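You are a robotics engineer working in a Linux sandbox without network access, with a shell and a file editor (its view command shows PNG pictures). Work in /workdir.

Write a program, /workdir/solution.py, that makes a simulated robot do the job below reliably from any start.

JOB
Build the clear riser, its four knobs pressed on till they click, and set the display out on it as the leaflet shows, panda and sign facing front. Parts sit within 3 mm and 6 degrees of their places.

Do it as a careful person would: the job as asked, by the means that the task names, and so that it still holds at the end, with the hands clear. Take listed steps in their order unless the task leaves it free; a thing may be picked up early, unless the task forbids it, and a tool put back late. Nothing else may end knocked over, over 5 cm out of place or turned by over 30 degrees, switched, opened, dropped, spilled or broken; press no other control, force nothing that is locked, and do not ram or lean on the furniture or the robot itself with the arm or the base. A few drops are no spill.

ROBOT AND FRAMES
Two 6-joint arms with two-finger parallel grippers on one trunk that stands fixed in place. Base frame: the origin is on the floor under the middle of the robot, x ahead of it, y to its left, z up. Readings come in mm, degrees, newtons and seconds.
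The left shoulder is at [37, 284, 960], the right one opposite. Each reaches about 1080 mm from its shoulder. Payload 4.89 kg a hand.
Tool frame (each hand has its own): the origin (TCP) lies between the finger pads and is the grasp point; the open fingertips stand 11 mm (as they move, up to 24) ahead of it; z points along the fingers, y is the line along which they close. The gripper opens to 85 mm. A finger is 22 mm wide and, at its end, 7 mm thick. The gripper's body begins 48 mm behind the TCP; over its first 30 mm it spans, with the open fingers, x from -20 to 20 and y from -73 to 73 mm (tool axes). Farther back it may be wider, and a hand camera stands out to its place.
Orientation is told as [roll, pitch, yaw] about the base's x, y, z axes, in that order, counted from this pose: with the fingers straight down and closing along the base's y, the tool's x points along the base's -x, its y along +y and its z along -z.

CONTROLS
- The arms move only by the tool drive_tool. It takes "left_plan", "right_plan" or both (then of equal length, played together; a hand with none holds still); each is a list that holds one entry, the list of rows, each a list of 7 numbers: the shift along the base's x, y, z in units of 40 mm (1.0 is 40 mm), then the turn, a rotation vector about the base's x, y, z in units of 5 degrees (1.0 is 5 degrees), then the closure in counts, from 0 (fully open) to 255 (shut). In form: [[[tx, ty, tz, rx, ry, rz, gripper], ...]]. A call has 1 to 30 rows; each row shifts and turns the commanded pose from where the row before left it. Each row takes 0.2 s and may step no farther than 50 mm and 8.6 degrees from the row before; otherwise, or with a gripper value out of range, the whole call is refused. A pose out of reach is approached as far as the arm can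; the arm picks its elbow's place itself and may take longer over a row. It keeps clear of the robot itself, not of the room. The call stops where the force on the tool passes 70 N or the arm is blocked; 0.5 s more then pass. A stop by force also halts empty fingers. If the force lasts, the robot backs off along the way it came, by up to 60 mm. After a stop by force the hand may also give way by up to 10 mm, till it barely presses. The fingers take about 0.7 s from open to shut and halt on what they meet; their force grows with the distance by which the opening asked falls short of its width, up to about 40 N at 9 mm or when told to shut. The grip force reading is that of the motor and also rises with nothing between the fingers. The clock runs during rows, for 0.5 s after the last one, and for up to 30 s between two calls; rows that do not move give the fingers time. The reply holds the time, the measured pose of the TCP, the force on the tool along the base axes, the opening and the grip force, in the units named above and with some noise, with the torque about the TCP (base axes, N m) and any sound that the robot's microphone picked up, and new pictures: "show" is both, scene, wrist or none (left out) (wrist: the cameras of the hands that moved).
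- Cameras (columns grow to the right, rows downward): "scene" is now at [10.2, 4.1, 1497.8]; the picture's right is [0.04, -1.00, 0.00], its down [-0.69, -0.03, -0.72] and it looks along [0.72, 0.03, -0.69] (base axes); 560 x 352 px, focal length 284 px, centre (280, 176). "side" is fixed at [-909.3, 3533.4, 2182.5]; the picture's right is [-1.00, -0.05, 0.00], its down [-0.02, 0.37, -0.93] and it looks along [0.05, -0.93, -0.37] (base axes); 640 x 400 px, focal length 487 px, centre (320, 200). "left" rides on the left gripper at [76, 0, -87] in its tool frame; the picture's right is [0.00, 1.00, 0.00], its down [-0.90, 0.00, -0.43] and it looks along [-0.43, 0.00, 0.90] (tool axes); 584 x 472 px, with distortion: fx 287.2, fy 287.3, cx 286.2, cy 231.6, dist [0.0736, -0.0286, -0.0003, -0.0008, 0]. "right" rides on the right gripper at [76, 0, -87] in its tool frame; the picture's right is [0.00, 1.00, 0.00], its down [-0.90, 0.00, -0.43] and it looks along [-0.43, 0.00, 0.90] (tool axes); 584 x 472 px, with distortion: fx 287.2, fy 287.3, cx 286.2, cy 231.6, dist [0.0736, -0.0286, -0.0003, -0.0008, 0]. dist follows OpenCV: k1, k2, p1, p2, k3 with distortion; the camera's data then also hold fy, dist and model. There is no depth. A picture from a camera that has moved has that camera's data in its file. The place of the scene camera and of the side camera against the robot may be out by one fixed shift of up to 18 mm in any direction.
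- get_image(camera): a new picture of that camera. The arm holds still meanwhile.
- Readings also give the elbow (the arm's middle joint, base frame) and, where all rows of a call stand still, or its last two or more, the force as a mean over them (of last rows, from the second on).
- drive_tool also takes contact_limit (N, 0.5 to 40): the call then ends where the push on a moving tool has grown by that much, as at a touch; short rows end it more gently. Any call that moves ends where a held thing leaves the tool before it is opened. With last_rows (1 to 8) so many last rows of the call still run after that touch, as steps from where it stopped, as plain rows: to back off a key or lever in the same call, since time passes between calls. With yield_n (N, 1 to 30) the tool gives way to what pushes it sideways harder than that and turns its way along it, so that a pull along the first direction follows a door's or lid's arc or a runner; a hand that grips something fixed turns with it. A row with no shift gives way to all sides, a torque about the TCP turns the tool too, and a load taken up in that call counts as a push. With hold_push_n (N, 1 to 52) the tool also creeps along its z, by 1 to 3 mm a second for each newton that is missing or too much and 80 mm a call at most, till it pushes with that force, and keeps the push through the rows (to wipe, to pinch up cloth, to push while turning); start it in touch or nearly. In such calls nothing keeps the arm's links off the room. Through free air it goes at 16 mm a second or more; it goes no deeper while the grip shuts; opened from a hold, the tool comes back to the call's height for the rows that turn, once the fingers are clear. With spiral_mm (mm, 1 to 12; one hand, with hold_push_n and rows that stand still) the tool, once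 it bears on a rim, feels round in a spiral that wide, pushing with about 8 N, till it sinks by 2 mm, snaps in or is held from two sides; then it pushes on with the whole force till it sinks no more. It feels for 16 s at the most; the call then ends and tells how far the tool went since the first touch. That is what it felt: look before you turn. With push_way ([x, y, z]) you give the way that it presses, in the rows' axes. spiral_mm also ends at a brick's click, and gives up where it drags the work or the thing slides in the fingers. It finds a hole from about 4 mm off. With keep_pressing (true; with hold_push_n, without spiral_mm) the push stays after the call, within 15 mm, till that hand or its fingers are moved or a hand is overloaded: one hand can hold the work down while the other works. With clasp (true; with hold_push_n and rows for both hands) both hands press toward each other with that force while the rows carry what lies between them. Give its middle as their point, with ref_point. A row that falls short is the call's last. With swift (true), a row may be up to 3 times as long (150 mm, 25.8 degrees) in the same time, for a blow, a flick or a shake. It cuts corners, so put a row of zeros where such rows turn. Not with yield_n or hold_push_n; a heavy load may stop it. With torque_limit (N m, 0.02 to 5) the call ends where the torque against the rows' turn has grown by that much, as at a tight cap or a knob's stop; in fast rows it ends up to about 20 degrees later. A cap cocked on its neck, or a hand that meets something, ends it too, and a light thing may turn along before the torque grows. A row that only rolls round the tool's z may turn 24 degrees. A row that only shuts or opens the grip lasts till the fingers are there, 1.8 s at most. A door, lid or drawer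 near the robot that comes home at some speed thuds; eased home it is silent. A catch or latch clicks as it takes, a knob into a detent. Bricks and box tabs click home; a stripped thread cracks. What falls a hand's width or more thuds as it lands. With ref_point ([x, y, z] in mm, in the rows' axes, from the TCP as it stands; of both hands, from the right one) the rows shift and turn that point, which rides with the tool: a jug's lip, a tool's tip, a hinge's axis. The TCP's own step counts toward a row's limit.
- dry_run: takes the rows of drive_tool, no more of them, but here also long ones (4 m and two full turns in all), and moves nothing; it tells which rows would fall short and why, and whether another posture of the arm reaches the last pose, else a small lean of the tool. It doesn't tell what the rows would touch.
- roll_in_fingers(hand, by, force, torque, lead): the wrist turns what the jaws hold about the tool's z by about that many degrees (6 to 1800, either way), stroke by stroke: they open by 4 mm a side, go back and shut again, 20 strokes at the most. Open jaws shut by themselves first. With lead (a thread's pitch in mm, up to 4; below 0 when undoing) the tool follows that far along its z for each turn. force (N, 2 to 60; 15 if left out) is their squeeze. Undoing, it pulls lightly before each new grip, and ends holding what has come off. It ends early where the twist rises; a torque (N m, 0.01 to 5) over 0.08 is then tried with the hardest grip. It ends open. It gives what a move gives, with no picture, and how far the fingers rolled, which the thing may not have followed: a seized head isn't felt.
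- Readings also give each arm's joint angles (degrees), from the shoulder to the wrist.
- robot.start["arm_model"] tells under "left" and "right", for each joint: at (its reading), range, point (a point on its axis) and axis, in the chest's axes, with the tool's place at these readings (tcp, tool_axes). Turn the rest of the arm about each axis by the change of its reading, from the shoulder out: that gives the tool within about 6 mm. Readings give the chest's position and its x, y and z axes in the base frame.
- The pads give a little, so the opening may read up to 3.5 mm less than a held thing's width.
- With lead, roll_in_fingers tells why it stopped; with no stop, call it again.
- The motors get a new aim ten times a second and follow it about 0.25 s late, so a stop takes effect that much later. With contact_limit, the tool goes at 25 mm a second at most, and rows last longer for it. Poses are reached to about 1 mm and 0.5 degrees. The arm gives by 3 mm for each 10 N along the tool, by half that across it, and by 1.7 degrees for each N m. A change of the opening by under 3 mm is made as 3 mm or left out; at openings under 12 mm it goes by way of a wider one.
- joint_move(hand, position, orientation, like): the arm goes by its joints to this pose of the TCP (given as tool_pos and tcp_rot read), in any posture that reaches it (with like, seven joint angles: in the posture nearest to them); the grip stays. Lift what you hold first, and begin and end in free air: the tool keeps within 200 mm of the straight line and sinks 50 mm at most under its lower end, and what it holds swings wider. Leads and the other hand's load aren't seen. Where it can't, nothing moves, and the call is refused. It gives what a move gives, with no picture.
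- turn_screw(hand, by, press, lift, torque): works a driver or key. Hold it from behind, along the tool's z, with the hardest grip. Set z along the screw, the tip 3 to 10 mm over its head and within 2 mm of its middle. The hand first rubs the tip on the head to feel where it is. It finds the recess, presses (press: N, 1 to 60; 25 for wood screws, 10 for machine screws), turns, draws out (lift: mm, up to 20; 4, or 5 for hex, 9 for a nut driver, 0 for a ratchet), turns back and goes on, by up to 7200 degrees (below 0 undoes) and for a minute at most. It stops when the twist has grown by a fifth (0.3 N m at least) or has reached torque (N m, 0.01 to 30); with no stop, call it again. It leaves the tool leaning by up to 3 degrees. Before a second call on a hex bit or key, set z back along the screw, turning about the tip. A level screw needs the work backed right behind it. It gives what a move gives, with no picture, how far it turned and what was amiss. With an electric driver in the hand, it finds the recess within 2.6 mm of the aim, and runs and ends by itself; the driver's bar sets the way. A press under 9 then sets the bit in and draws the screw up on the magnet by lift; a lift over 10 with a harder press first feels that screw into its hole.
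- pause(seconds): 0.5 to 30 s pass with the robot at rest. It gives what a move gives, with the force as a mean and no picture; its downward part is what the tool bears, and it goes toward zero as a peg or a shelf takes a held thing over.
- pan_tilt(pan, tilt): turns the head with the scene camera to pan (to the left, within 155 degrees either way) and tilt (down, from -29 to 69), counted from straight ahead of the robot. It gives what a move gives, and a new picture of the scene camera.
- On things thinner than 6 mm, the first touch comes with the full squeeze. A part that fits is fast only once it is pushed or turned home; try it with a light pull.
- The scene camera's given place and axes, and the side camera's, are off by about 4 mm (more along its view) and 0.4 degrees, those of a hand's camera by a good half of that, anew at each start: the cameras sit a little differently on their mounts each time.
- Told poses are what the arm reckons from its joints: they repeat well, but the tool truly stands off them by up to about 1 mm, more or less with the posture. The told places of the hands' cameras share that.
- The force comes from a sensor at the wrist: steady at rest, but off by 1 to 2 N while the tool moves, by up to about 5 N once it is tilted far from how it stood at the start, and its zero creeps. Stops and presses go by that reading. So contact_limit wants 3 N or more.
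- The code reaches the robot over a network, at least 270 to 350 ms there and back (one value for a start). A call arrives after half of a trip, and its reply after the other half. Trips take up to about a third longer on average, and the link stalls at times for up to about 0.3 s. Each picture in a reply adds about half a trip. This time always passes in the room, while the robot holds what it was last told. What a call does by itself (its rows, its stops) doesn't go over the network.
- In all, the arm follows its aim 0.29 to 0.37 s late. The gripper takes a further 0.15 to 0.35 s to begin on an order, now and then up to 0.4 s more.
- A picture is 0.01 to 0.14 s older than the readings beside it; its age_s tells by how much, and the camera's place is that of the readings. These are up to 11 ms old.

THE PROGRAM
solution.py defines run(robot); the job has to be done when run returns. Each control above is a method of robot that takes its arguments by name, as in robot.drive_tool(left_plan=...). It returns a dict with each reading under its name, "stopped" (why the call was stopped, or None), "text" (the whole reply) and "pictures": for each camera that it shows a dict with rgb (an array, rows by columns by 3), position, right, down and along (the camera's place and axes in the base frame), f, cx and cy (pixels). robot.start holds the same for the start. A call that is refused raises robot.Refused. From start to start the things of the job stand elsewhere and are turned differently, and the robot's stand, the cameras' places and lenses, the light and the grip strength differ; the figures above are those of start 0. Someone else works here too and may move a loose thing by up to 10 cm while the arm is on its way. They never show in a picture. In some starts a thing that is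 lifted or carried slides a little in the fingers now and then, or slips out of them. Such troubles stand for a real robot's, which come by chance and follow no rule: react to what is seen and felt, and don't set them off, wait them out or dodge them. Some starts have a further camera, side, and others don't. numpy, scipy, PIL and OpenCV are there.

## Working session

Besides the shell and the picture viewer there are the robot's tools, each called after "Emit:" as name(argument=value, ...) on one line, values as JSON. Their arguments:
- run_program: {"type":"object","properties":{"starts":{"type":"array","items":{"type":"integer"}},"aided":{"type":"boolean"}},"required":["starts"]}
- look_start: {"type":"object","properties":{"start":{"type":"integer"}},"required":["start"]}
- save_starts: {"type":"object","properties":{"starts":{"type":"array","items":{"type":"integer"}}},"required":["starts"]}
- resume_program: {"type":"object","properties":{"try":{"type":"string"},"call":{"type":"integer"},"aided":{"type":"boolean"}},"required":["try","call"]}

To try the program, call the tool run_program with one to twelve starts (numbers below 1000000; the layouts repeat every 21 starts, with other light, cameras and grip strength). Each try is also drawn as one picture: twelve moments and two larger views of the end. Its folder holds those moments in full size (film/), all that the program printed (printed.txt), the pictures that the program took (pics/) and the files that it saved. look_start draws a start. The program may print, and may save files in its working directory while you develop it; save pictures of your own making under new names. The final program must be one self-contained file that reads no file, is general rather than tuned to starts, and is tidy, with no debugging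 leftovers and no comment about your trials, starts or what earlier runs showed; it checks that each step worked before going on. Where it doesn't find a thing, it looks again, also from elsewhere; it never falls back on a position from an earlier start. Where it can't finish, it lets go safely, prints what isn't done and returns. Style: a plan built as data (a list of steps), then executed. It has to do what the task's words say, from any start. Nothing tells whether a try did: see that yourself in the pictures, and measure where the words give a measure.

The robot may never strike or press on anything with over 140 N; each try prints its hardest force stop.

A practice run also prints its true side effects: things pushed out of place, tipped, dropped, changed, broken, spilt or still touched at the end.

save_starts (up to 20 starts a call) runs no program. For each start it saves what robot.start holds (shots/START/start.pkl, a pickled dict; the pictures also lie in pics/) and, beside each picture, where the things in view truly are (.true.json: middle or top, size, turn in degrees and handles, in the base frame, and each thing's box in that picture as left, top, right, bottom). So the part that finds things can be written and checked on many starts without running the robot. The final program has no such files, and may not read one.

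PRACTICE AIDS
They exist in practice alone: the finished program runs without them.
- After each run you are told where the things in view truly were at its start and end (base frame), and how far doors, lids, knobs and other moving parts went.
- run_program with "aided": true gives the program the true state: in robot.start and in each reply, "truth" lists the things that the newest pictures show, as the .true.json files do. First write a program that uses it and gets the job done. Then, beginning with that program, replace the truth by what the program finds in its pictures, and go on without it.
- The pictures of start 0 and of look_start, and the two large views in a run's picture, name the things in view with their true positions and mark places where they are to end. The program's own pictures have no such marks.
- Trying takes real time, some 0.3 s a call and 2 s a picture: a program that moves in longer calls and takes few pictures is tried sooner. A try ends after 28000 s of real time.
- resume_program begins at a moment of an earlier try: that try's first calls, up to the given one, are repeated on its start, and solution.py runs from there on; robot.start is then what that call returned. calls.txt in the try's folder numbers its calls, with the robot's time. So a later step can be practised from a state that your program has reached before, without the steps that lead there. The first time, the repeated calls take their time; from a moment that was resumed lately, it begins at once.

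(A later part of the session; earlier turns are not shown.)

```bash
cd /workdir && ls && wc -l src/*.py && cat src/a_geometry.py src/b_shapes.py
```

```text
ba.py
ba2.py
base.py
both.sh
build.sh
cal0.pkl
cal0b.pkl
dev.py
drop.py
dump.py
e1.py
e2.py
ed.py
ex.py
f2.py
f3.py
f4.py
fit.py
fr.py
id014.pkl
kin.py
lens010.pkl
lg.py
lg.sh
m1.py
m2.py
m3.py
meas.py
mock.py
mont.py
ortho.py
pics
pr.sh
r1.py
r2.py
r3.py
r4.py
rs.py
runs
sh.py
shots
shp.py
solution.py
src
src_010
src_013
src_015
src_017
src_023
src_025
src_028
start0
t1.py
t10.py
t11.py
t12.py
t13.py
t14.py
t15.py
t16.py
t17.py
t18.py
t19.py
t2.py
t20.py
t21.py
t22.py
t23.py
t24.py
t25.py
t26.py
t27.py
t28.py
t29.py
t3.py
t30.py
t31.py
t32.py
t33.py
t34.py
t35.py
t36.py
t37.py
t38.py
t39.py
t4.py
t40.py
t41.py
t42.py
t43.py
t44.py
t45.py
t46.py
t47.py
t48.py
t5.py
t6.py
t7.py
t8.py
t9.py
tumb.py
tv.py
v
worlds.pkl
x1.py
x2.py
x3.py
x4.py
x5.py
x6.py
x7.py
x8.py
  121 src/a_geometry.py
  355 src/b_shapes.py
  451 src/c_vision.py
  250 src/d_space.py
   93 src/e_hands.py
  177 src/f_scene.py
  565 src/g_job.py
 2012 total
"""Build the clear riser and set the cocoa display out on it as the leaflet shows.

The hand cameras find every part and are calibrated on the deck's printed outlines. The plinth
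is drawn to where both arms reach it. Each step of PLAN then looks at its part, chooses a grasp
that is free at both ends, carries the part low, seats it by touch and looks at the result.
Lengths are in mm, angles in degrees, forces in newtons; poses are 4x4 matrices in the base frame.
"""
from contextlib import suppress
from dataclasses import dataclass, field
from functools import cache, cached_property
from itertools import compress, islice, product

import cv2
import numpy as np
from scipy.ndimage import map_coordinates
from scipy.optimize import least_squares
from scipy.spatial import ConvexHull
from scipy.spatial.transform import Rotation

TABLE = 740.0
X, Y, Z = np.eye(3)
inverse = np.linalg.inv


class Setback(Exception):
    """An attempt went wrong in a way that another look and another try may mend."""


# ------------------------------------------------------------------------------------ geometry

def length(vectors):
    return np.linalg.norm(vectors, axis=-1)


def frame(position=(0, 0, 0), rotation=np.eye(3)):
    """Poses from positions and rotation matrices; leading axes broadcast."""
    position, rotation = np.asarray(position, float), np.asarray(rotation, float)
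    poses = np.zeros(np.broadcast_shapes(position.shape[:-1], rotation.shape[:-2]) + (4, 4))
    poses[..., :3, :3], poses[..., :3, 3], poses[..., 3, 3] = rotation, position, 1
    return poses


def turned(vectors):
    """Poses that only turn, by these rotation vectors."""
    vectors = np.asarray(vectors, float)
    matrices = Rotation.from_rotvec(vectors.reshape(-1, 3), degrees=True).as_matrix()
    return frame(rotation=matrices.reshape(vectors.shape[:-1] + (3, 3)))


def about(axis, angles):
    return turned(np.multiply.outer(angles, axis))


def level(x, y, z, yaw=0):
    return frame(np.stack(np.broadcast_arrays(x, y, z), -1)) @ about(Z, yaw)


def raised(poses, height):
    return frame(np.multiply.outer(height, Z)) @ poses


def nudged(pose, change, pivot=(0, 0, 0)):
    """The pose shifted by change[:3] and turned by change[3:] about a pivot, in its own axes."""
    return pose @ frame(np.add(pivot, change[:3])) @ turned(change[3:]) @ frame(np.negative(pivot))


def apply(poses, points):
    return np.asarray(points) @ poses[..., :3, :3].swapaxes(-1, -2) + poses[..., None, :3, 3]


def place_of(poses):
    return poses[..., :3, 3]


def yaw_of(poses):
    return np.degrees(np.arctan2(poses[..., 1, 0], poses[..., 0, 0]))


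def tilt_of(poses):
    return np.degrees(np.arccos(np.clip(poses[..., 2, 2], -1, 1)))


def angle_between(first, second):
    trace = (first[..., :3, :3] * second[..., :3, :3]).sum((-1, -2))
    return np.degrees(np.arccos(np.clip((trace - 1) / 2, -1, 1)))


def close(first, second, limit):
    """Whether two poses differ by less than so many mm and as many degrees."""
    return max(length(place_of(first) - place_of(second)), angle_between(first, second)) < limit


def wrap(angles):
    return (angles + 180) % 360 - 180


def grid(*axes):
    """All combinations of the values, one array for each axis."""
    return [a.ravel() for a in np.meshgrid(*axes, indexing="ij")]


def outline(half_x, half_y, corner):
    """The corners of a rounded rectangle."""
    arc = np.radians(np.linspace(0, 90, 7 if corner > 6 else 3))
    quarter = np.c_[half_x - corner * (1 - np.cos(arc)), half_y - corner * (1 - np.sin(arc))]
    return np.vstack([quarter, quarter[::-1] * (-1, 1), -quarter, quarter[::-1] * (1, -1)])


def spread_over(spans, spacing):
    """Where evenly spaced points fall on a chain of spans: on which span, and at what share."""
    walked = np.r_[0, np.cumsum(spans)]
    stops = np.arange(0, walked[-1], spacing)
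    span = np.searchsorted(walked, stops, "right") - 1
    return span, ((stops - walked[span]) / spans[span])[:, None]


def trace(corners, spacing):
    """Evenly spaced points around a polygon."""
    sides = np.roll(corners, -1, 0) - corners
    side, share = spread_over(length(sides), spacing)
    return corners[side] + share * sides[side]

# -------------------------------------------------------------------------------------- shapes
# A thing's origin is the middle of its underside and its front is its own -y side.

@dataclass(eq=False)
class Part:
    """A convex piece of a thing. Its role is "solid", "support" (things may stand on it),
    "print" (a flat patch), "line" (a printed outline) or "clear" (solid, but not to be seen)."""
    colour: str
    points: np.ndarray
    role: str = "solid"

    @cached_property
    def hull(self):
        return ConvexHull(self.points)

    @cached_property
    def planes(self):
        return np.unique(self.hull.equations.round(4), axis=0)

    def silhouette(self, eye):
        """The two ends of each edge that parts the facets facing the eye from the others."""
        hull = self.hull
        facing = hull.equations[:, :3] @ eye + hull.equations[:, 3] > 0
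        facet, corner = np.nonzero(facing[:, None] & ~facing[hull.neighbors])
        return [self.points[hull.simplices[facet, (corner + i) % 3]] for i in (1, 2)]

    def moved(self, pose):
        return Part(self.colour, apply(pose, self.points), self.role)

    def contains(self, points):
        return (points @ self.planes[:, :3].T + self.planes[:, 3]).max(-1) < -0.05

    def crossed(self, starts, ways, first, last):
        """Whether the lines start + t * way pass through the part, for t from first to last."""
        outside = starts @ self.planes[:, :3].T + self.planes[:, 3] + 0.6
        rate = ways @ self.planes[:, :3].T + 1e-9
        crossing = -outside / rate
        enters = np.where(rate < 0, crossing, first).max(-1).clip(min=first)
        return enters < np.where(rate > 0, crossing, last).min(-1).clip(max=last)

    def surface(self, count):
        """Points spread over the surface, and their normals."""
        if self.role == "line":
            ring = self.points[:len(self.points) // 2]
            points = trace(ring, length(ring - np.roll(ring, 1, 0)).sum() / count)
            return points, np.tile(Z, (len(points), 1))
        corners = self.points[self.hull.simplices]
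        area = np.cumsum(length(np.cross(*(corners[:, 1:] - corners[:, :1]).swapaxes(0, 1))))
        facet = np.searchsorted(area, (np.arange(count) + 0.5) / count * area[-1])
        weights = np.random.default_rng(0).dirichlet((1, 1, 1), count)
        return np.einsum("nk,nkd->nd", weights, corners[facet]), self.hull.equations[facet, :3]


def slab(colour, half_x, half_y, bottom, top, at=(0, 0), corner=0.2, role="solid"):
    ring = outline(half_x, half_y, corner) + at
    return Part(colour, np.vstack([np.c_[ring, np.full(len(ring), z)] for z in (top, bottom)]), role)


def soft_box(colour, half_x, half_y, bottom, top, radius):
    """A box with all of its edges rounded."""
    insets = [(radius * (1 - np.cos(a)), radius * (1 - np.sin(a))) for a in np.radians([0, 45, 80])]
    return Part(colour, np.vstack([
        slab(colour, half_x - side, half_y - side, bottom + end, top - end, corner=radius - side).points
        for side, end in insets]))


def lathe(colour, profile, at=(0, 0), role="solid"):
    angles = np.radians(np.arange(0, 360, 15))
    rings = [np.c_[r * np.cos(angles), r * np.sin(angles), np.full(24, z)] for r, z in profile]
    return Part(colour, np.vstack(rings) + (*at, 0), role)


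def drum(colour, radius, bottom, top, at=(0, 0), role="solid"):
    return lathe(colour, [(radius, top), (radius, bottom)], at, role)


def egg(colour, centre, radii, turn=(0, 0, 0)):
    ball = lathe(colour, [(np.cos(a), np.sin(a)) for a in np.radians(np.arange(-80, 90, 20))])
    rotation = Rotation.from_euler("xyz", turn, degrees=True).as_matrix()
    return Part(colour, ball.points * radii).moved(frame(centre, rotation))


# The ways of resting, by how far the thing has tipped over and has rolled about its own axis.
RESTS = {"upright": (0, 0), "on its head": (150, 0), "upside down": (180, 0),
         **{f"lying {roll}": (90, roll) for roll in range(0, 360, 45)}}
LYING = list(RESTS)[3:]
PROPPED = 73                # the tilt of a post that lies with one end on the plinth or the rack


@cache
def tipped(rest):
    return about(Y, RESTS[rest][0]) @ about(Z, RESTS[rest][1])


@dataclass(eq=False)
class Shape:
    """What a kind of thing looks like, and the ways in which it comes to rest on level ground,
    the one in which it is set down first. It looks the same again after a turn by `repeat`."""
    parts: list
    repeat: int = 360
    rests: tuple = ("upright",)

    @cached_property
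    def points(self):
        return np.vstack([part.points for part in self.parts])

    @cached_property
    def middle(self):
        return (self.points.min(0) + self.points.max(0)) / 2

    @cached_property
    def radius(self):
        return length(self.points - self.middle).max()

    @cache
    def resting(self, rest):
        """Its pose over the origin when it rests this way: rocked till its weight lies lowest."""
        if rest == "upright":
            return frame()
        pose = about(Y, PROPPED)
        if rest != "propped":
            poses = turned(np.transpose(grid(*[np.arange(-12, 13)] * 2, 0))) @ tipped(rest)
            below = poses[:, 2, :3] @ (self.samples[0].mean(0) - self.points).T
            pose = poses[(below.max(1) + 0.03 * angle_between(poses, tipped(rest))).argmin()]
        pose = pose @ frame(-self.middle)
        return raised(pose, -apply(pose, self.points)[:, 2].min())

    @cached_property
    def solids(self):
        return [part for part in self.parts if part.role in ("solid", "support")]

    @cached_property
    def samples(self):
        """Points on the visible surface, with their normals and the bits of their colours."""
        coloured = [part for part in self.parts if part.colour]
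        total = sum(part.hull.area ** 0.5 for part in coloured)
        found = []
        for part in coloured:
            points, normals = part.surface(int(260 * part.hull.area ** 0.5 / total))
            bare = np.ones(len(points), bool)
            for other in self.parts:
                if other.role not in ("clear", "line"):
                    bare &= ~other.contains(points)
            found.append((points[bare], normals[bare], np.full(bare.sum(), bits_of(part))))
        return [np.concatenate(column) for column in zip(*found)]


POST_HOLES = [(-163, 73.5), (163, 73.5), (-163, -2.5), (163, -2.5)]
SOCKETS = {"yellow": (-125, -60), "orange": (-55, -60), "blue": (15, -60)}
SLOT = (110, -60)
MARKS = {"green tub": (-112, -3.1), "red tub": (-43, -3.1), "panda": (28.1, -3.1),
         "dish": (103.2, -3.1)}
RACK_HOLES = [(x, 0) for x in (-72, -24, 24, 72)]
PLINTH_TOP, RACK_TOP, DECK_TOP, DISH_FLOOR, SHOULDER = 20, 18, 5, 4, 98


def plinth_shape():
    flat = dict(bottom=PLINTH_TOP - 0.1, top=PLINTH_TOP + 0.1, role="print")
    parts = [slab("wood", 189.8, 94.7, 0, PLINTH_TOP, role="support"),
             slab("brass", 44.8, 8, PLINTH_TOP, PLINTH_TOP + 12, SLOT)]
    parts += [drum("", 3.9, at=at, **flat) for at in POST_HOLES]
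    for colour, (x, y) in SOCKETS.items():
        parts += [drum(colour, 19.6, at=(x, y), **flat),
                  slab(colour, 22, 6.8, at=(x, y - 28.1), **flat)]
    return Shape(parts)


def deck_shape():
    line = dict(bottom=DECK_TOP - 0.5, top=DECK_TOP - 0.4, role="line")
    return Shape([slab("line", 30.3, 24.3, at=MARKS["green tub"], corner=4, **line),
                  slab("line", 30.3, 24.3, at=MARKS["red tub"], corner=4, **line),
                  drum("line", 27.4, at=MARKS["panda"], **line),
                  slab("line", 29.3, 51.3, at=MARKS["dish"], corner=4, **line),
                  slab("", 180, 57.5, 0, DECK_TOP, role="clear"),
                  slab("", 148, 2, DECK_TOP, 30, (0, 55.5), role="clear")])


def tin_shape(colour):
    return Shape([drum(colour, 17.6, 0, 49.5), drum(colour, 18.3, 49.5, 61.5),
                  drum("label", 17.8, 19, 40, role="print")], 15, ("upright", "lying 0"))


def tub_shape(colour):
    return Shape([soft_box(colour, 27.4, 21.3, 0, 84, 3.4), soft_box(colour, 29, 23, 76.6, 88, 3.9),
                  slab("label", 20.1, 21.5, 15.6, 60.8, role="print")],
                 180, ("upright", "lying 0", "lying 90"))


def dish_shape():
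    walls = [slab("", 1.5, 48, 0, 20, (x, 0), role="clear") for x in (-26.3, 26.3)]
    walls += [slab("", 25, 1.5, 0, 20, (0, y), role="clear") for y in (-49.3, 49.3)]
    return Shape([slab("rim", 26.5, 49.4, 19.7, 19.8, corner=11, role="line"), *walls,
                  slab("paper glare", 20, 43, 0, DISH_FLOOR - 1, corner=8, role="floor")],
                 180, ("upright", "upside down", "lying 0"))


def panda_shape():
    parts = [drum("lawn", 26.3, 0, 5.5), egg("paper glare", (0, 2.9, 26.4), (20.3, 18, 21.7)),
             egg("paper glare", (0, -0.2, 58.9), (18.7, 16.4, 16.4))]
    for side in (-1, 1):
        parts += [egg("black", (side * 13.1, 0.6, 73.2), (5.6, 2.7, 5.8)),
                  egg("black", (side * 6.3, -13, 59.5), (4.5, 3, 5)),
                  egg("black", (side * 15.1, -6.2, 36.8), (5.8, 12.6, 6), (21.5, 0, -19.5 * side)),
                  egg("black", (side * 12.4, -14.7, 15.5), (8.2, 10.6, 6.9))]
    return Shape(parts, rests=("upright", *LYING))


def leaflet_shape():
    parts = [slab("paper label", 211, 1.5, 1, 70, role="print"), slab("", 212, 1, 0, 304)]
    return Shape([part.moved(about(X, -29.5)) for part in parts])


SHAPES = {
    "plinth": plinth_shape(),
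    "deck": deck_shape(),
    "leaflet": leaflet_shape(),
    "rack": Shape([slab("wood", 95, 25, 0, RACK_TOP, role="support")], repeat=180),
    "holder": Shape([slab("wood", 45, 22, 0, 6), slab("wood", 45, 8, 6, 18)], repeat=180),
    "post": Shape([drum("gleam", 3.6, 0, 13), drum("gleam", 7.5, 13, SHOULDER),
                   drum("gleam", 7.5, SHOULDER - 0.1, SHOULDER + 0.1, role="print"),
                   lathe("gleam", [(3.8, SHOULDER), (3.8, 112), (2.6, 113.3)])], 15,
                  ("lying 0", "propped")),
    "sign": Shape([slab("purple", 40, 2, 0, 60)], rests=("lying 270", "lying 90", "upright", "lying 0")),
    "knob": Shape([lathe("brass", [(10, 0), (9.9, 13.5), (9, 16.3), (5.5, 18)]),
                   drum("black", 4, -0.1, 0.1, role="print")],
                  15, ("upright", "lying 0", "upside down")),
    "dish": dish_shape(),
    "panda": panda_shape(),
    "truffle": Shape([lathe("foil", [(10.6, 0), (10.8, 7), (10.6, 11), (9.3, 14.5), (6.3, 17.3),
                                     (2.5, 19.5)]), drum("foil", 10.6, -0.1, 0.1, role="print")],
                     15, ("upright", "lying 0", "on its head")),
    **{f"{colour} tin": tin_shape(colour) for colour in SOCKETS},
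    **{f"{colour} tub": tub_shape(colour) for colour in ("green", "red")},
}
PORTABLE = set(SHAPES) - {"plinth", "deck", "leaflet", "rack", "holder"}
SIGN_IN_HOLDER = frame((0, 0, 6))
SHAPES["sign in holder"] = Shape(
    [SHAPES["sign"].parts[0].moved(SIGN_IN_HOLDER), *SHAPES["holder"].parts], repeat=180)


class Thing:
    """Something on the table. It moves along with the thing that it is `on`, and its `rim` tells
    how deep it sits in a hole of that thing, or over a peg."""

    def __init__(self, kind, pose, on=None, rim=0, lost=False):
        self.kind, self.on, self.rim, self.lost = kind, on, rim, lost
        self.pose, self.misses = pose, 0
        self.measured = False       # whether its yaw is known better than one picture tells it
        self.seats = []             # where it was last bound for, and where it was taken from

    @property
    def pose(self):
        return self.on.pose @ self.local if self.on else self.local

    @pose.setter
    def pose(self, pose):
        self.local = inverse(self.on.pose) @ pose if self.on else pose

    @property
    def seat(self):
        return Seat(self.on, self.local, self.rim)

    def lose(self):
        self.lost, self.seats = True, [self.seat]

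    def attach(self, base):
        pose, self.on = self.pose, base
        self.pose = pose

    @property
    def shape(self):
        return SHAPES[self.kind]

    @property
    def centre(self):
        return apply(self.pose, [self.shape.middle])[0]

    @property
    def rest(self):
        up = self.pose[2]
        return max(RESTS, key=lambda rest: tipped(rest)[2] @ up)

    @property
    def lies(self):
        return 0 < RESTS[self.rest][0] < 180

    @property
    def shows_yaw(self):
        return self.shape.repeat > 15 or self.lies

    @property
    def loose(self):
        return self.kind in PORTABLE and self.on is None

    @property
    def stack(self):
        """The bodies that can shift on their own, from the table up to the one it belongs to."""
        return (self.on.stack if self.on else []) + ([] if self.rim else [self])

    def rides_on(self, other):
        return self is other or (self.on is not None and self.on.rides_on(other))


@dataclass
class Seat:
    """A place for a thing, in the frame of the thing under it or, without one, on the table."""
    base: Thing
    place: np.ndarray
    rim: float = 0

    @property
    def pose(self):
        return self.base.pose @ self.place if self.base else self.place

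    def holds(self, thing):
        """Whether the thing sits here, well within what the job allows."""
        miss, repeat = inverse(self.pose) @ thing.pose, thing.shape.repeat
        turn = abs((yaw_of(miss) + repeat / 2) % repeat - repeat / 2) * thing.shows_yaw
        near = length(place_of(miss)) < (3 if thing.kind == "deck" or thing.misses > 1 else 2)
        return thing.on is self.base and near and max(turn, tilt_of(miss)) < 4

    def receive(self, thing):
        thing.on, thing.local, thing.rim, thing.measured = self.base, self.place, self.rim, False


# --------------------------------------------------------------------------------- the gripper

OPEN = 85.3


def fingertip(opening):
    """How far the fingertips stand ahead of the TCP; they swing forward as they close."""
    return np.sqrt(57.5 ** 2 - (opening / 2 - 5.5) ** 2) - 33


def finger_parts(opening):
    """Pad, back and knuckle of both fingers in the tool frame, from rows of
    (half width, inner y, outer y, z)."""
    y, tip = opening / 2, fingertip(opening)
    pad = [(11, y, y + 7.3, tip), (11, y, y + 7.3, tip - 37.5)]
    back = [(8, y + 7, y + 11, tip - 6), (8, y + 7, y + 12.7, tip - 8),
            (11, y + 7, y + 14, tip - 37.5)]
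    knuckle = [(13.5, y + 3, y + 14, tip - 37.5), (19.5, y + 2, y + 31, tip - 49),
               (19.5, 8, 62 + y / 4, -75)]
    return [Part("", np.array([(sx * half, sy * edge, z) for half, *edges, z in rows
                               for edge in edges for sx in (-1, 1)]))
            for rows in (pad, back, knuckle) for sy in (-1, 1)]


PALM = slab("", 22, 30, -80, -54)
WRIST = [drum("", 42, -150, -80), slab("", 30, 26, -125, -72, (72, 0)),
         slab("", 12, 26, -120, -68, (-48, 0))]
FOREARM = drum("", 62, -300, -150)
```

```bash
cd /workdir && cat src/d_space.py src/e_hands.py
```

```text
# ------------------------------------------------------------------------ reach and free space

DOWN = frame(rotation=np.diag([-1.0, 1, -1]))


def tool_pose(position, angles):
    return frame(position, Rotation.from_euler("xyz", angles, degrees=True).as_matrix()) @ DOWN


def posture(side, tools):
    """For poses of the left (1) or right (-1) tool: the reach that the arm has to spare,
    the roll of its last joint, and the level direction in which it points."""
    mirror = np.array([1, side, 1])
    x, z = tools[..., :3, 0] * mirror, tools[..., :3, 2] * mirror
    wrist = place_of(tools) * mirror - 242 * z - (60, 420, 960)
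    pan = np.arctan2(wrist[..., 1], wrist[..., 0]) + np.arcsin(134 / length(wrist[..., :2]))
    ahead = np.stack([np.cos(pan), np.sin(pan), 0 * pan], -1)
    link = np.cross(z, np.cross(Z, ahead))
    link /= length(link)[..., None]
    spare = 817 - np.sqrt(length(wrist - 100 * link) ** 2 - 134 ** 2)
    roll = np.degrees(np.arctan2(-(x * np.cross(link, z)).sum(-1), -(x * link).sum(-1)))
    return spare, roll, ahead * mirror


def within_reach(side, tools):
    """The poses, drawn toward the shoulder where the arm would not get there."""
    for _ in range(2):
        spare, _, ahead = posture(side, tools)
        tools = frame(ahead * np.minimum(spare - 4, 0)[..., None]) @ tools
    return tools


def blend(side, start, goal):
    """Closely spaced tool poses from start to goal that turn the way the wrist can."""
    ends = []
    for pose in (start, goal):
        angles = Rotation.from_matrix((pose @ DOWN)[:3, :3]).as_euler("xyz", degrees=True)
        ahead = posture(side, pose)[2]
        pan = np.degrees(np.arctan2(ahead[1], ahead[0]))
        ends.append(np.r_[place_of(pose), angles[:2], pan + wrap(angles[2] - pan)])
    change = ends[1] - ends[0]
    rows = int(np.ceil(max(length(change[:3]) / 24, length(change[3:]) / 7, 1)))
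    values = np.linspace(*ends, 4 * rows + 1)
    return tool_pose(values[:, :3], values[:, 3:])


def skin(parts, spacing, margin=0):
    """Points all over the parts; a fourth column holds the margin to be kept around each."""
    dense = np.vstack([part.points for part in parts] + [part.surface(3000)[0] for part in parts])
    points = dense[np.unique((dense / spacing).round(), axis=0, return_index=True)[1]]
    return np.c_[points, np.full(len(points), margin)]


@cache
def gripper_skin(opening):
    fingers = finger_parts(opening)
    corners = np.vstack([part.points * (across, 1, 1) for part in fingers[:4] for across in (0, 1)])
    return np.vstack([np.pad(corners, ((0, 0), (0, 1))), skin(fingers[:4], 6),
                      skin(fingers[4:] + [PALM], 13, 2), skin(WRIST, 22, 6), skin([FOREARM], 45, 12)])


@cache
def thing_skin(shape):
    return skin(shape.parts, np.clip(shape.radius / 5, 6, 16))


class Relief:
    """The height of the things over each millimetre of the table, widened by even margins."""
    CORNER, SIZE, UNIT = np.array([450, -800]), np.array([850, 1700]), 0.01

    def __init__(self, things):
        self.heights = np.zeros((15, *self.SIZE), np.uint16)
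        for part in [part.moved(thing.pose) for thing in things for part in thing.shape.parts
                     if part.role not in ("print", "line")]:
            corners = self.cells(part.points)
            low, high = corners.min(0), corners.max(0) + 1
            inside = np.zeros(high - low, np.uint8)
            cv2.fillConvexPoly(inside, cv2.convexHull(corners - low)[..., ::-1].copy(), 1)
            cells = np.argwhere(inside) + low
            roofs = part.planes[part.planes[:, 2] > 0.1]
            top = (-((cells + self.CORNER) @ roofs[:, :2].T + roofs[:, 3]) / roofs[:, 2]).min(-1)
            top = (top.clip(max=part.points[:, 2].max()) - TABLE).clip(0, 600) / self.UNIT
            where = (0, *cells.T)
            self.heights[where] = np.maximum(self.heights[where], top.round())
        cross = cv2.getStructuringElement(cv2.MORPH_CROSS, (3, 3))
        for narrow, wide in zip(self.heights, self.heights[1:]):
            wide[:] = cv2.dilate(cv2.dilate(narrow, cross), square(3))

    def cells(self, points):
        return np.clip(points[..., :2] - self.CORNER + 0.5, 0, self.SIZE - 1).astype(np.int32)

    def overlap(self, poses, body, margin):
        """How far a body in each of these poses would have to rise to clear everything."""
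        widths, rises = (body[:, 3].astype(int) + margin) // 2, []
        for batch in np.array_split(poses, len(poses) // 100 + 1):
            world = apply(batch, body[:, :3])
            x, y = np.moveaxis(self.cells(world), -1, 0)
            rises.append((TABLE + self.UNIT * self.heights[widths, x, y] - world[..., 2]).max(-1))
        return np.concatenate(rises)

    def crowding(self, poses, body):
        """A cost for the poses that grows as the room around the body shrinks."""
        cost, free = np.full(len(poses), np.inf), np.arange(len(poses))
        for margin, price in ((0, 9), (2, 2), (4, 0.7), (6, 0.25), (10, 0)):
            free = free[self.overlap(poses[free], body, margin) < -0.4]
            cost[free] = price
        return cost

    def route(self, side, start, goal, body, gap):
        """Poses that lead straight up from start and then, `gap` above all things, over goal."""
        poses = blend(side, start, goal)
        poses[:, 2, 3] = min(start[2, 3], goal[2, 3])
        for _ in range(2):
            rise = self.overlap(poses, body, 14) + gap
            rise[-1] = max(rise[-1], goal[2, 3] - poses[-1, 2, 3])
            rise[0] = max(rise[0], start[2, 3] - poses[0, 2, 3])
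            apart = abs(np.subtract.outer(*[np.arange(len(poses))] * 2))
            heights = (poses[:, 2, 3] + rise.clip(min=0) - 8 * (apart - 4).clip(min=0)).max(1)
            poses[:, 2, 3] = heights
            poses = within_reach(side, poses)
        return [poses[0], *poses[::4]]


# -------------------------------------------------------------------------------------- grasps

@dataclass(frozen=True)
class Handle:
    """Two opposite faces of a thing that the fingers can pinch."""
    width: float
    depths: tuple           # heights for the fingers' lowest corner, the best first
    azimuths: tuple = (0,)  # at 0 the fingers close along the thing's y
    at: tuple = (0, 0)
    shifts: tuple = (0,)    # along the faces
    squeeze: float = 12     # by how much the opening asked falls short of the width
    gap: float = 7          # by how much the fingers open to let go
    lean: float = 55        # the most that the tool may lean along the faces
    hover: float = 0        # how far over its seat the thing is let go, where the fingers lack room
    cost: float = 0
    rest: str = "upright"   # how the thing rests in the frame that all this is given in


HANDLES = {
    "plinth": [Handle(36.5, (8.5,), (90, 270), (-20, -60), lean=15),
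               Handle(36.5, (8.5,), (90, 270), (-90, -60), lean=15, cost=1),
               Handle(15, (21.5,), (0, 180), SLOT, (0, -25, 25), cost=8)],
    "deck": [Handle(4, (DECK_TOP + 1.2,), (0, 180), (0, 55.5), lean=25)],
    "post": [Handle(15, (50, 60, 70))],
    "sign": [Handle(4, (18, 30), (0, 180))],
    "knob": [Handle(19.8, (2, 4), squeeze=3)],
    "dish": [Handle(55.6, (1.5, 5), (90,), shifts=(0, -15, 15), squeeze=4),
             Handle(3, (DISH_FLOOR + 2,), (90, 270), (26, 0), (0, -15, 15), gap=5, cost=6),
             Handle(3, (DISH_FLOOR + 2,), (0, 180), (0, 49.3), gap=5, cost=9)],
    "panda": [Handle(42.5, (24, 28), (150, 330)), Handle(42.5, (24, 28), (30, 210), cost=1),
              Handle(42, (24, 34), (90, 270), cost=1)],     # no finger between its paws
    "truffle": [Handle(21.4, (3,), squeeze=2.5), Handle(21.4, (3,), squeeze=2.5, hover=7.5, cost=2),
                Handle(20.8, (10.5,), squeeze=3.5, lean=25, hover=0.3, cost=10)],
    **{f"{colour} tin": [Handle(36.4, (17, 26, 36))] for colour in SOCKETS},
    **{f"{colour} tub": [Handle(46, (44, 48, 60), (0,), shifts=(0, -16, 16), squeeze=6),
                         Handle(57.6, (44, 48, 60), (90,), shifts=(0, -11, 11), squeeze=6)]
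       for colour in ("green", "red")},
}
KNOB_TOP = Handle(0, (18,))


@cache
def handles(kind, rest):
    """The usual handles of an upright thing; else those across its middle, as it lies."""
    if rest == "upright":
        return HANDLES[kind]
    body = apply(SHAPES[kind].resting(rest), skin(SHAPES[kind].parts, 0.3)[:, :3])
    height = body[:, 2].max()
    depths = (0.5 if height < 10 else 1.2, *[depth for depth in (8, 20) if depth < height / 2 - 4])
    found = []
    for azimuths, (along, across) in {(0, 180): body.T[:2], (90, 270): body.T[1::-1]}.items():
        width, slack = np.ptp(across[abs(along) < 11]), max(np.ptp(along) / 2 - 40, 2)
        if width < OPEN - 4:
            found.append(Handle(width, depths, azimuths, shifts=(0, -slack, slack), rest=rest,
                                squeeze=HANDLES[kind][0].squeeze + 1))
    return found


@cache
def grasps(shape, handle):
    """Tool poses in the thing's frame, one row for each turn after which the thing looks the
    same again, and a cost for each column."""
    leans = np.arange(-handle.lean, handle.lean + 1, 5)
    azimuth, depth, shift, lean, centred = grid(handle.azimuths, handle.depths, handle.shifts,
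                                                leans, (0, 1))
    corner = -11 * np.clip(lean / 35, -1, 1) * (1 - centred)
    height = depth + (11 - abs(corner)) * abs(np.sin(np.radians(lean)))
    poses = (inverse(shape.resting(handle.rest)) @ level(*handle.at, height, azimuth)
             @ level(shift, 0, 0) @ about(Y, lean) @ DOWN
             @ level(-corner, 0, -fingertip(handle.width)))
    rank = (depth[:, None] == handle.depths).argmax(1)
    cost = handle.cost + 1.5 * rank + 2 * (shift != 0) + 3 * centred
    keep = (centred == 0) | (abs(lean) >= 35)
    knuckles = skin(finger_parts(handle.width - 3)[4:] + [PALM], 5)[:, :3]
    keep[keep] = [not any(solid.contains(apply(pose, knuckles)).any() for solid in shape.solids)
                  for pose in poses[keep]]
    return about(Z, np.arange(0, 360, shape.repeat))[:, None] @ poses[keep], cost[keep]


def effort(side, tools, relief, opening):
    """A cost for working at each of the tool poses, infinite where the arm cannot."""
    spare, roll, _ = posture(side, raised(tools, 20))
    lean = tilt_of(tools @ DOWN)
    cost = (lean / 22) ** 2 + (roll / 125) ** 4 + ((25 - spare).clip(min=0) / 10) ** 2
    cost += 1.5 * (-tools[..., 2, 0]).clip(min=0) + 30 * tools[..., 2, 1] ** 2
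    possible = (spare > 3) & (abs(roll) < 169) & (lean < 58) & (abs(tools[..., 2, 1]) < 0.3)
    cost[possible] += relief.crowding(tools[possible], gripper_skin(round(opening)))
    return np.where(possible, cost, np.inf), roll


@dataclass
class Move:
    """A way to take a thing and to bring it to a goal."""
    cost: float
    side: int
    handle: Handle
    opening: float
    grasp: np.ndarray       # the tool's pose in the thing's frame
    spin: np.ndarray        # which of the goal's equal turns the thing ends in


def choose_move(thing, goal, before, after, choices):
    """The cheapest move, given the relief when it is taken and when it is let go; or None.
    For a thing that the fingers keep missing, the choice is varied."""
    moves = []
    for side, handle in product((1, -1), choices):
        poses, cost = grasps(thing.shape, handle)
        cost = cost + np.random.default_rng(thing.misses).random(len(cost)) * (thing.misses > 1) * 4
        leave, last_roll = effort(side, raised(goal, handle.hover) @ poses, after,
                                  min(handle.width + handle.gap, OPEN))
        if np.isinf(leave).all():
            continue
        useful = np.isfinite(leave).any(0)
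        poses, cost, leave, last_roll = (a[..., useful, :, :] if a.ndim > 2 else a[..., useful]
                                         for a in (poses, cost, leave, last_roll))
        for gap, price in ((15, 0), (handle.gap, 3)):
            opening = min(handle.width + gap, OPEN)
            take, first_roll = effort(side, thing.pose @ poses, before, opening)
            total = take[:, None] + leave + abs(first_roll[:, None] - last_roll) / 150 + cost
            first, last, column = np.unravel_index(total.argmin(), total.shape)
            moves.append(Move(total.min() + price, side, handle, opening, poses[first, column],
                              poses[last, column] @ inverse(poses[first, column])))
            if total.min() < 6:
                break
    return min((move for move in moves if np.isfinite(move.cost)), key=lambda move: move.cost,
               default=None)

# --------------------------------------------------------------------------------------- hands

class Hand:
    """One arm with its gripper and its camera."""

    def __init__(self, robot, name, side):
        self.robot, self.name, self.side = robot, name, side
        self.lens, self.asked, self.clicked = Lens(), OPEN, False
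        self.held, self.grasp, self.handle, self.tries = None, None, None, 0
        self.note(robot.start)

    def note(self, reply):
        self.tool = tool_pose(reply[f"{self.name}_tool_pos"], reply[f"{self.name}_tcp_rot"])
        self.opening = reply[f"{self.name}_grip_width"]
        self.force = np.array(reply[f"{self.name}_contact_force"])
        self.clicked |= "snap" in reply["text"] or "click" in reply["text"]
        if self.held:
            self.held.pose = self.tool @ inverse(self.grasp)

    def play(self, rows, **options):
        """Play rows of six numbers; returns why the robot stopped short, or None."""
        counts = int(np.clip(round((OPEN - self.asked) / 0.335), 0, 255))
        for first in range(0, len(rows), 30):
            plan = [[[*map(float, row), counts] for row in rows[first:first + 30]]]
            reply = self.robot.drive_tool(**{f"{self.name}_plan": plan}, **options)
            self.note(reply)
            empty = self.opening < self.asked + 1.3 or "left the tool" in (reply["stopped"] or "")
            if self.held and empty:
                thing, self.held = self.held, None
                thing.lost = True
                raise Setback(f"the {thing.kind} slipped out of the fingers")
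            if reply["stopped"]:
                return reply["stopped"]
        return None

    def rows(self, poses, strides):
        """The rows that lead through the poses, each leg in strides of at most so many mm."""
        rows, last = [], self.tool
        for pose, stride in zip(poses, np.broadcast_to(strides, len(poses))):
            shift = place_of(pose) - place_of(last)
            turn = Rotation.from_matrix(pose[:3, :3] @ last[:3, :3].T).as_rotvec(degrees=True)
            count = int(np.ceil(max(length(shift) / stride, length(turn) / min(8, stride), 1)))
            rows += [np.r_[shift / 40, turn / 5] / count] * count
            last = pose
        return rows

    def go(self, poses, stride=30):
        """Move through free air."""
        stopped = self.play(self.rows(poses, stride) + [np.zeros(6)])
        if stopped or length(place_of(self.tool) - place_of(poses[-1])) > 12:
            raise Setback(f"the {self.name} arm did not get through ({stopped or 'it fell short'})")

    def lower(self, goal, gently=0, limit=4):
        """Go down to the goal, the last `gently` mm slowly, or till the tool meets something.
        Returns how far above the goal it then stands."""
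        height = self.tool[2, 3] - goal[2, 3]
        self.go([within_reach(self.side, raised(goal, height))])
        beyond = 2 if self.held and not self.handle.hover else 0
        legs = [raised(goal, min(height, gently)), raised(goal, -beyond)]
        self.play(self.rows(legs, (5, 1.5)), contact_limit=limit)
        return self.tool[2, 3] - goal[2, 3]

    def slack(self):
        """How far the held thing could slide down before it left the fingers."""
        tips = apply(self.tool, [fingertip(self.opening) * Z])
        return apply(self.held.pose, self.held.shape.points)[:, 2].max() - tips[0, 2]

    def rise(self, height):
        self.go([raised(self.tool, height)])

    def press(self, force, seconds=1.0, **options):
        """Push straight down with this force, then ease off. Returns the force that was reached."""
        self.play([np.zeros(6)] * round(seconds / 0.2), hold_push_n=force, push_way=[0, 0, -1],
                  **options)
        reached = self.force[2]
        for _ in range(3):
            if self.force[2] > 5:
                self.rise(0.25 * (self.force[2] - 2))
        return reached

    def move_fingers(self, opening):
        self.asked = float(np.clip(opening, 0, OPEN))
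        self.play([np.zeros(6)] * 4)

    def look(self):
        picture = self.robot.get_image(camera=self.name)["pictures"][self.name]
        return View(picture, self.lens, self.tool, self.opening)


def vantage(point, distance, angles):
    """The tool pose at these angles from which the hand's camera looks at the point."""
    return tool_pose(point, angles) @ frame(np.array([0.43, 0, -0.9]) * distance - (76, 0, -87))
```

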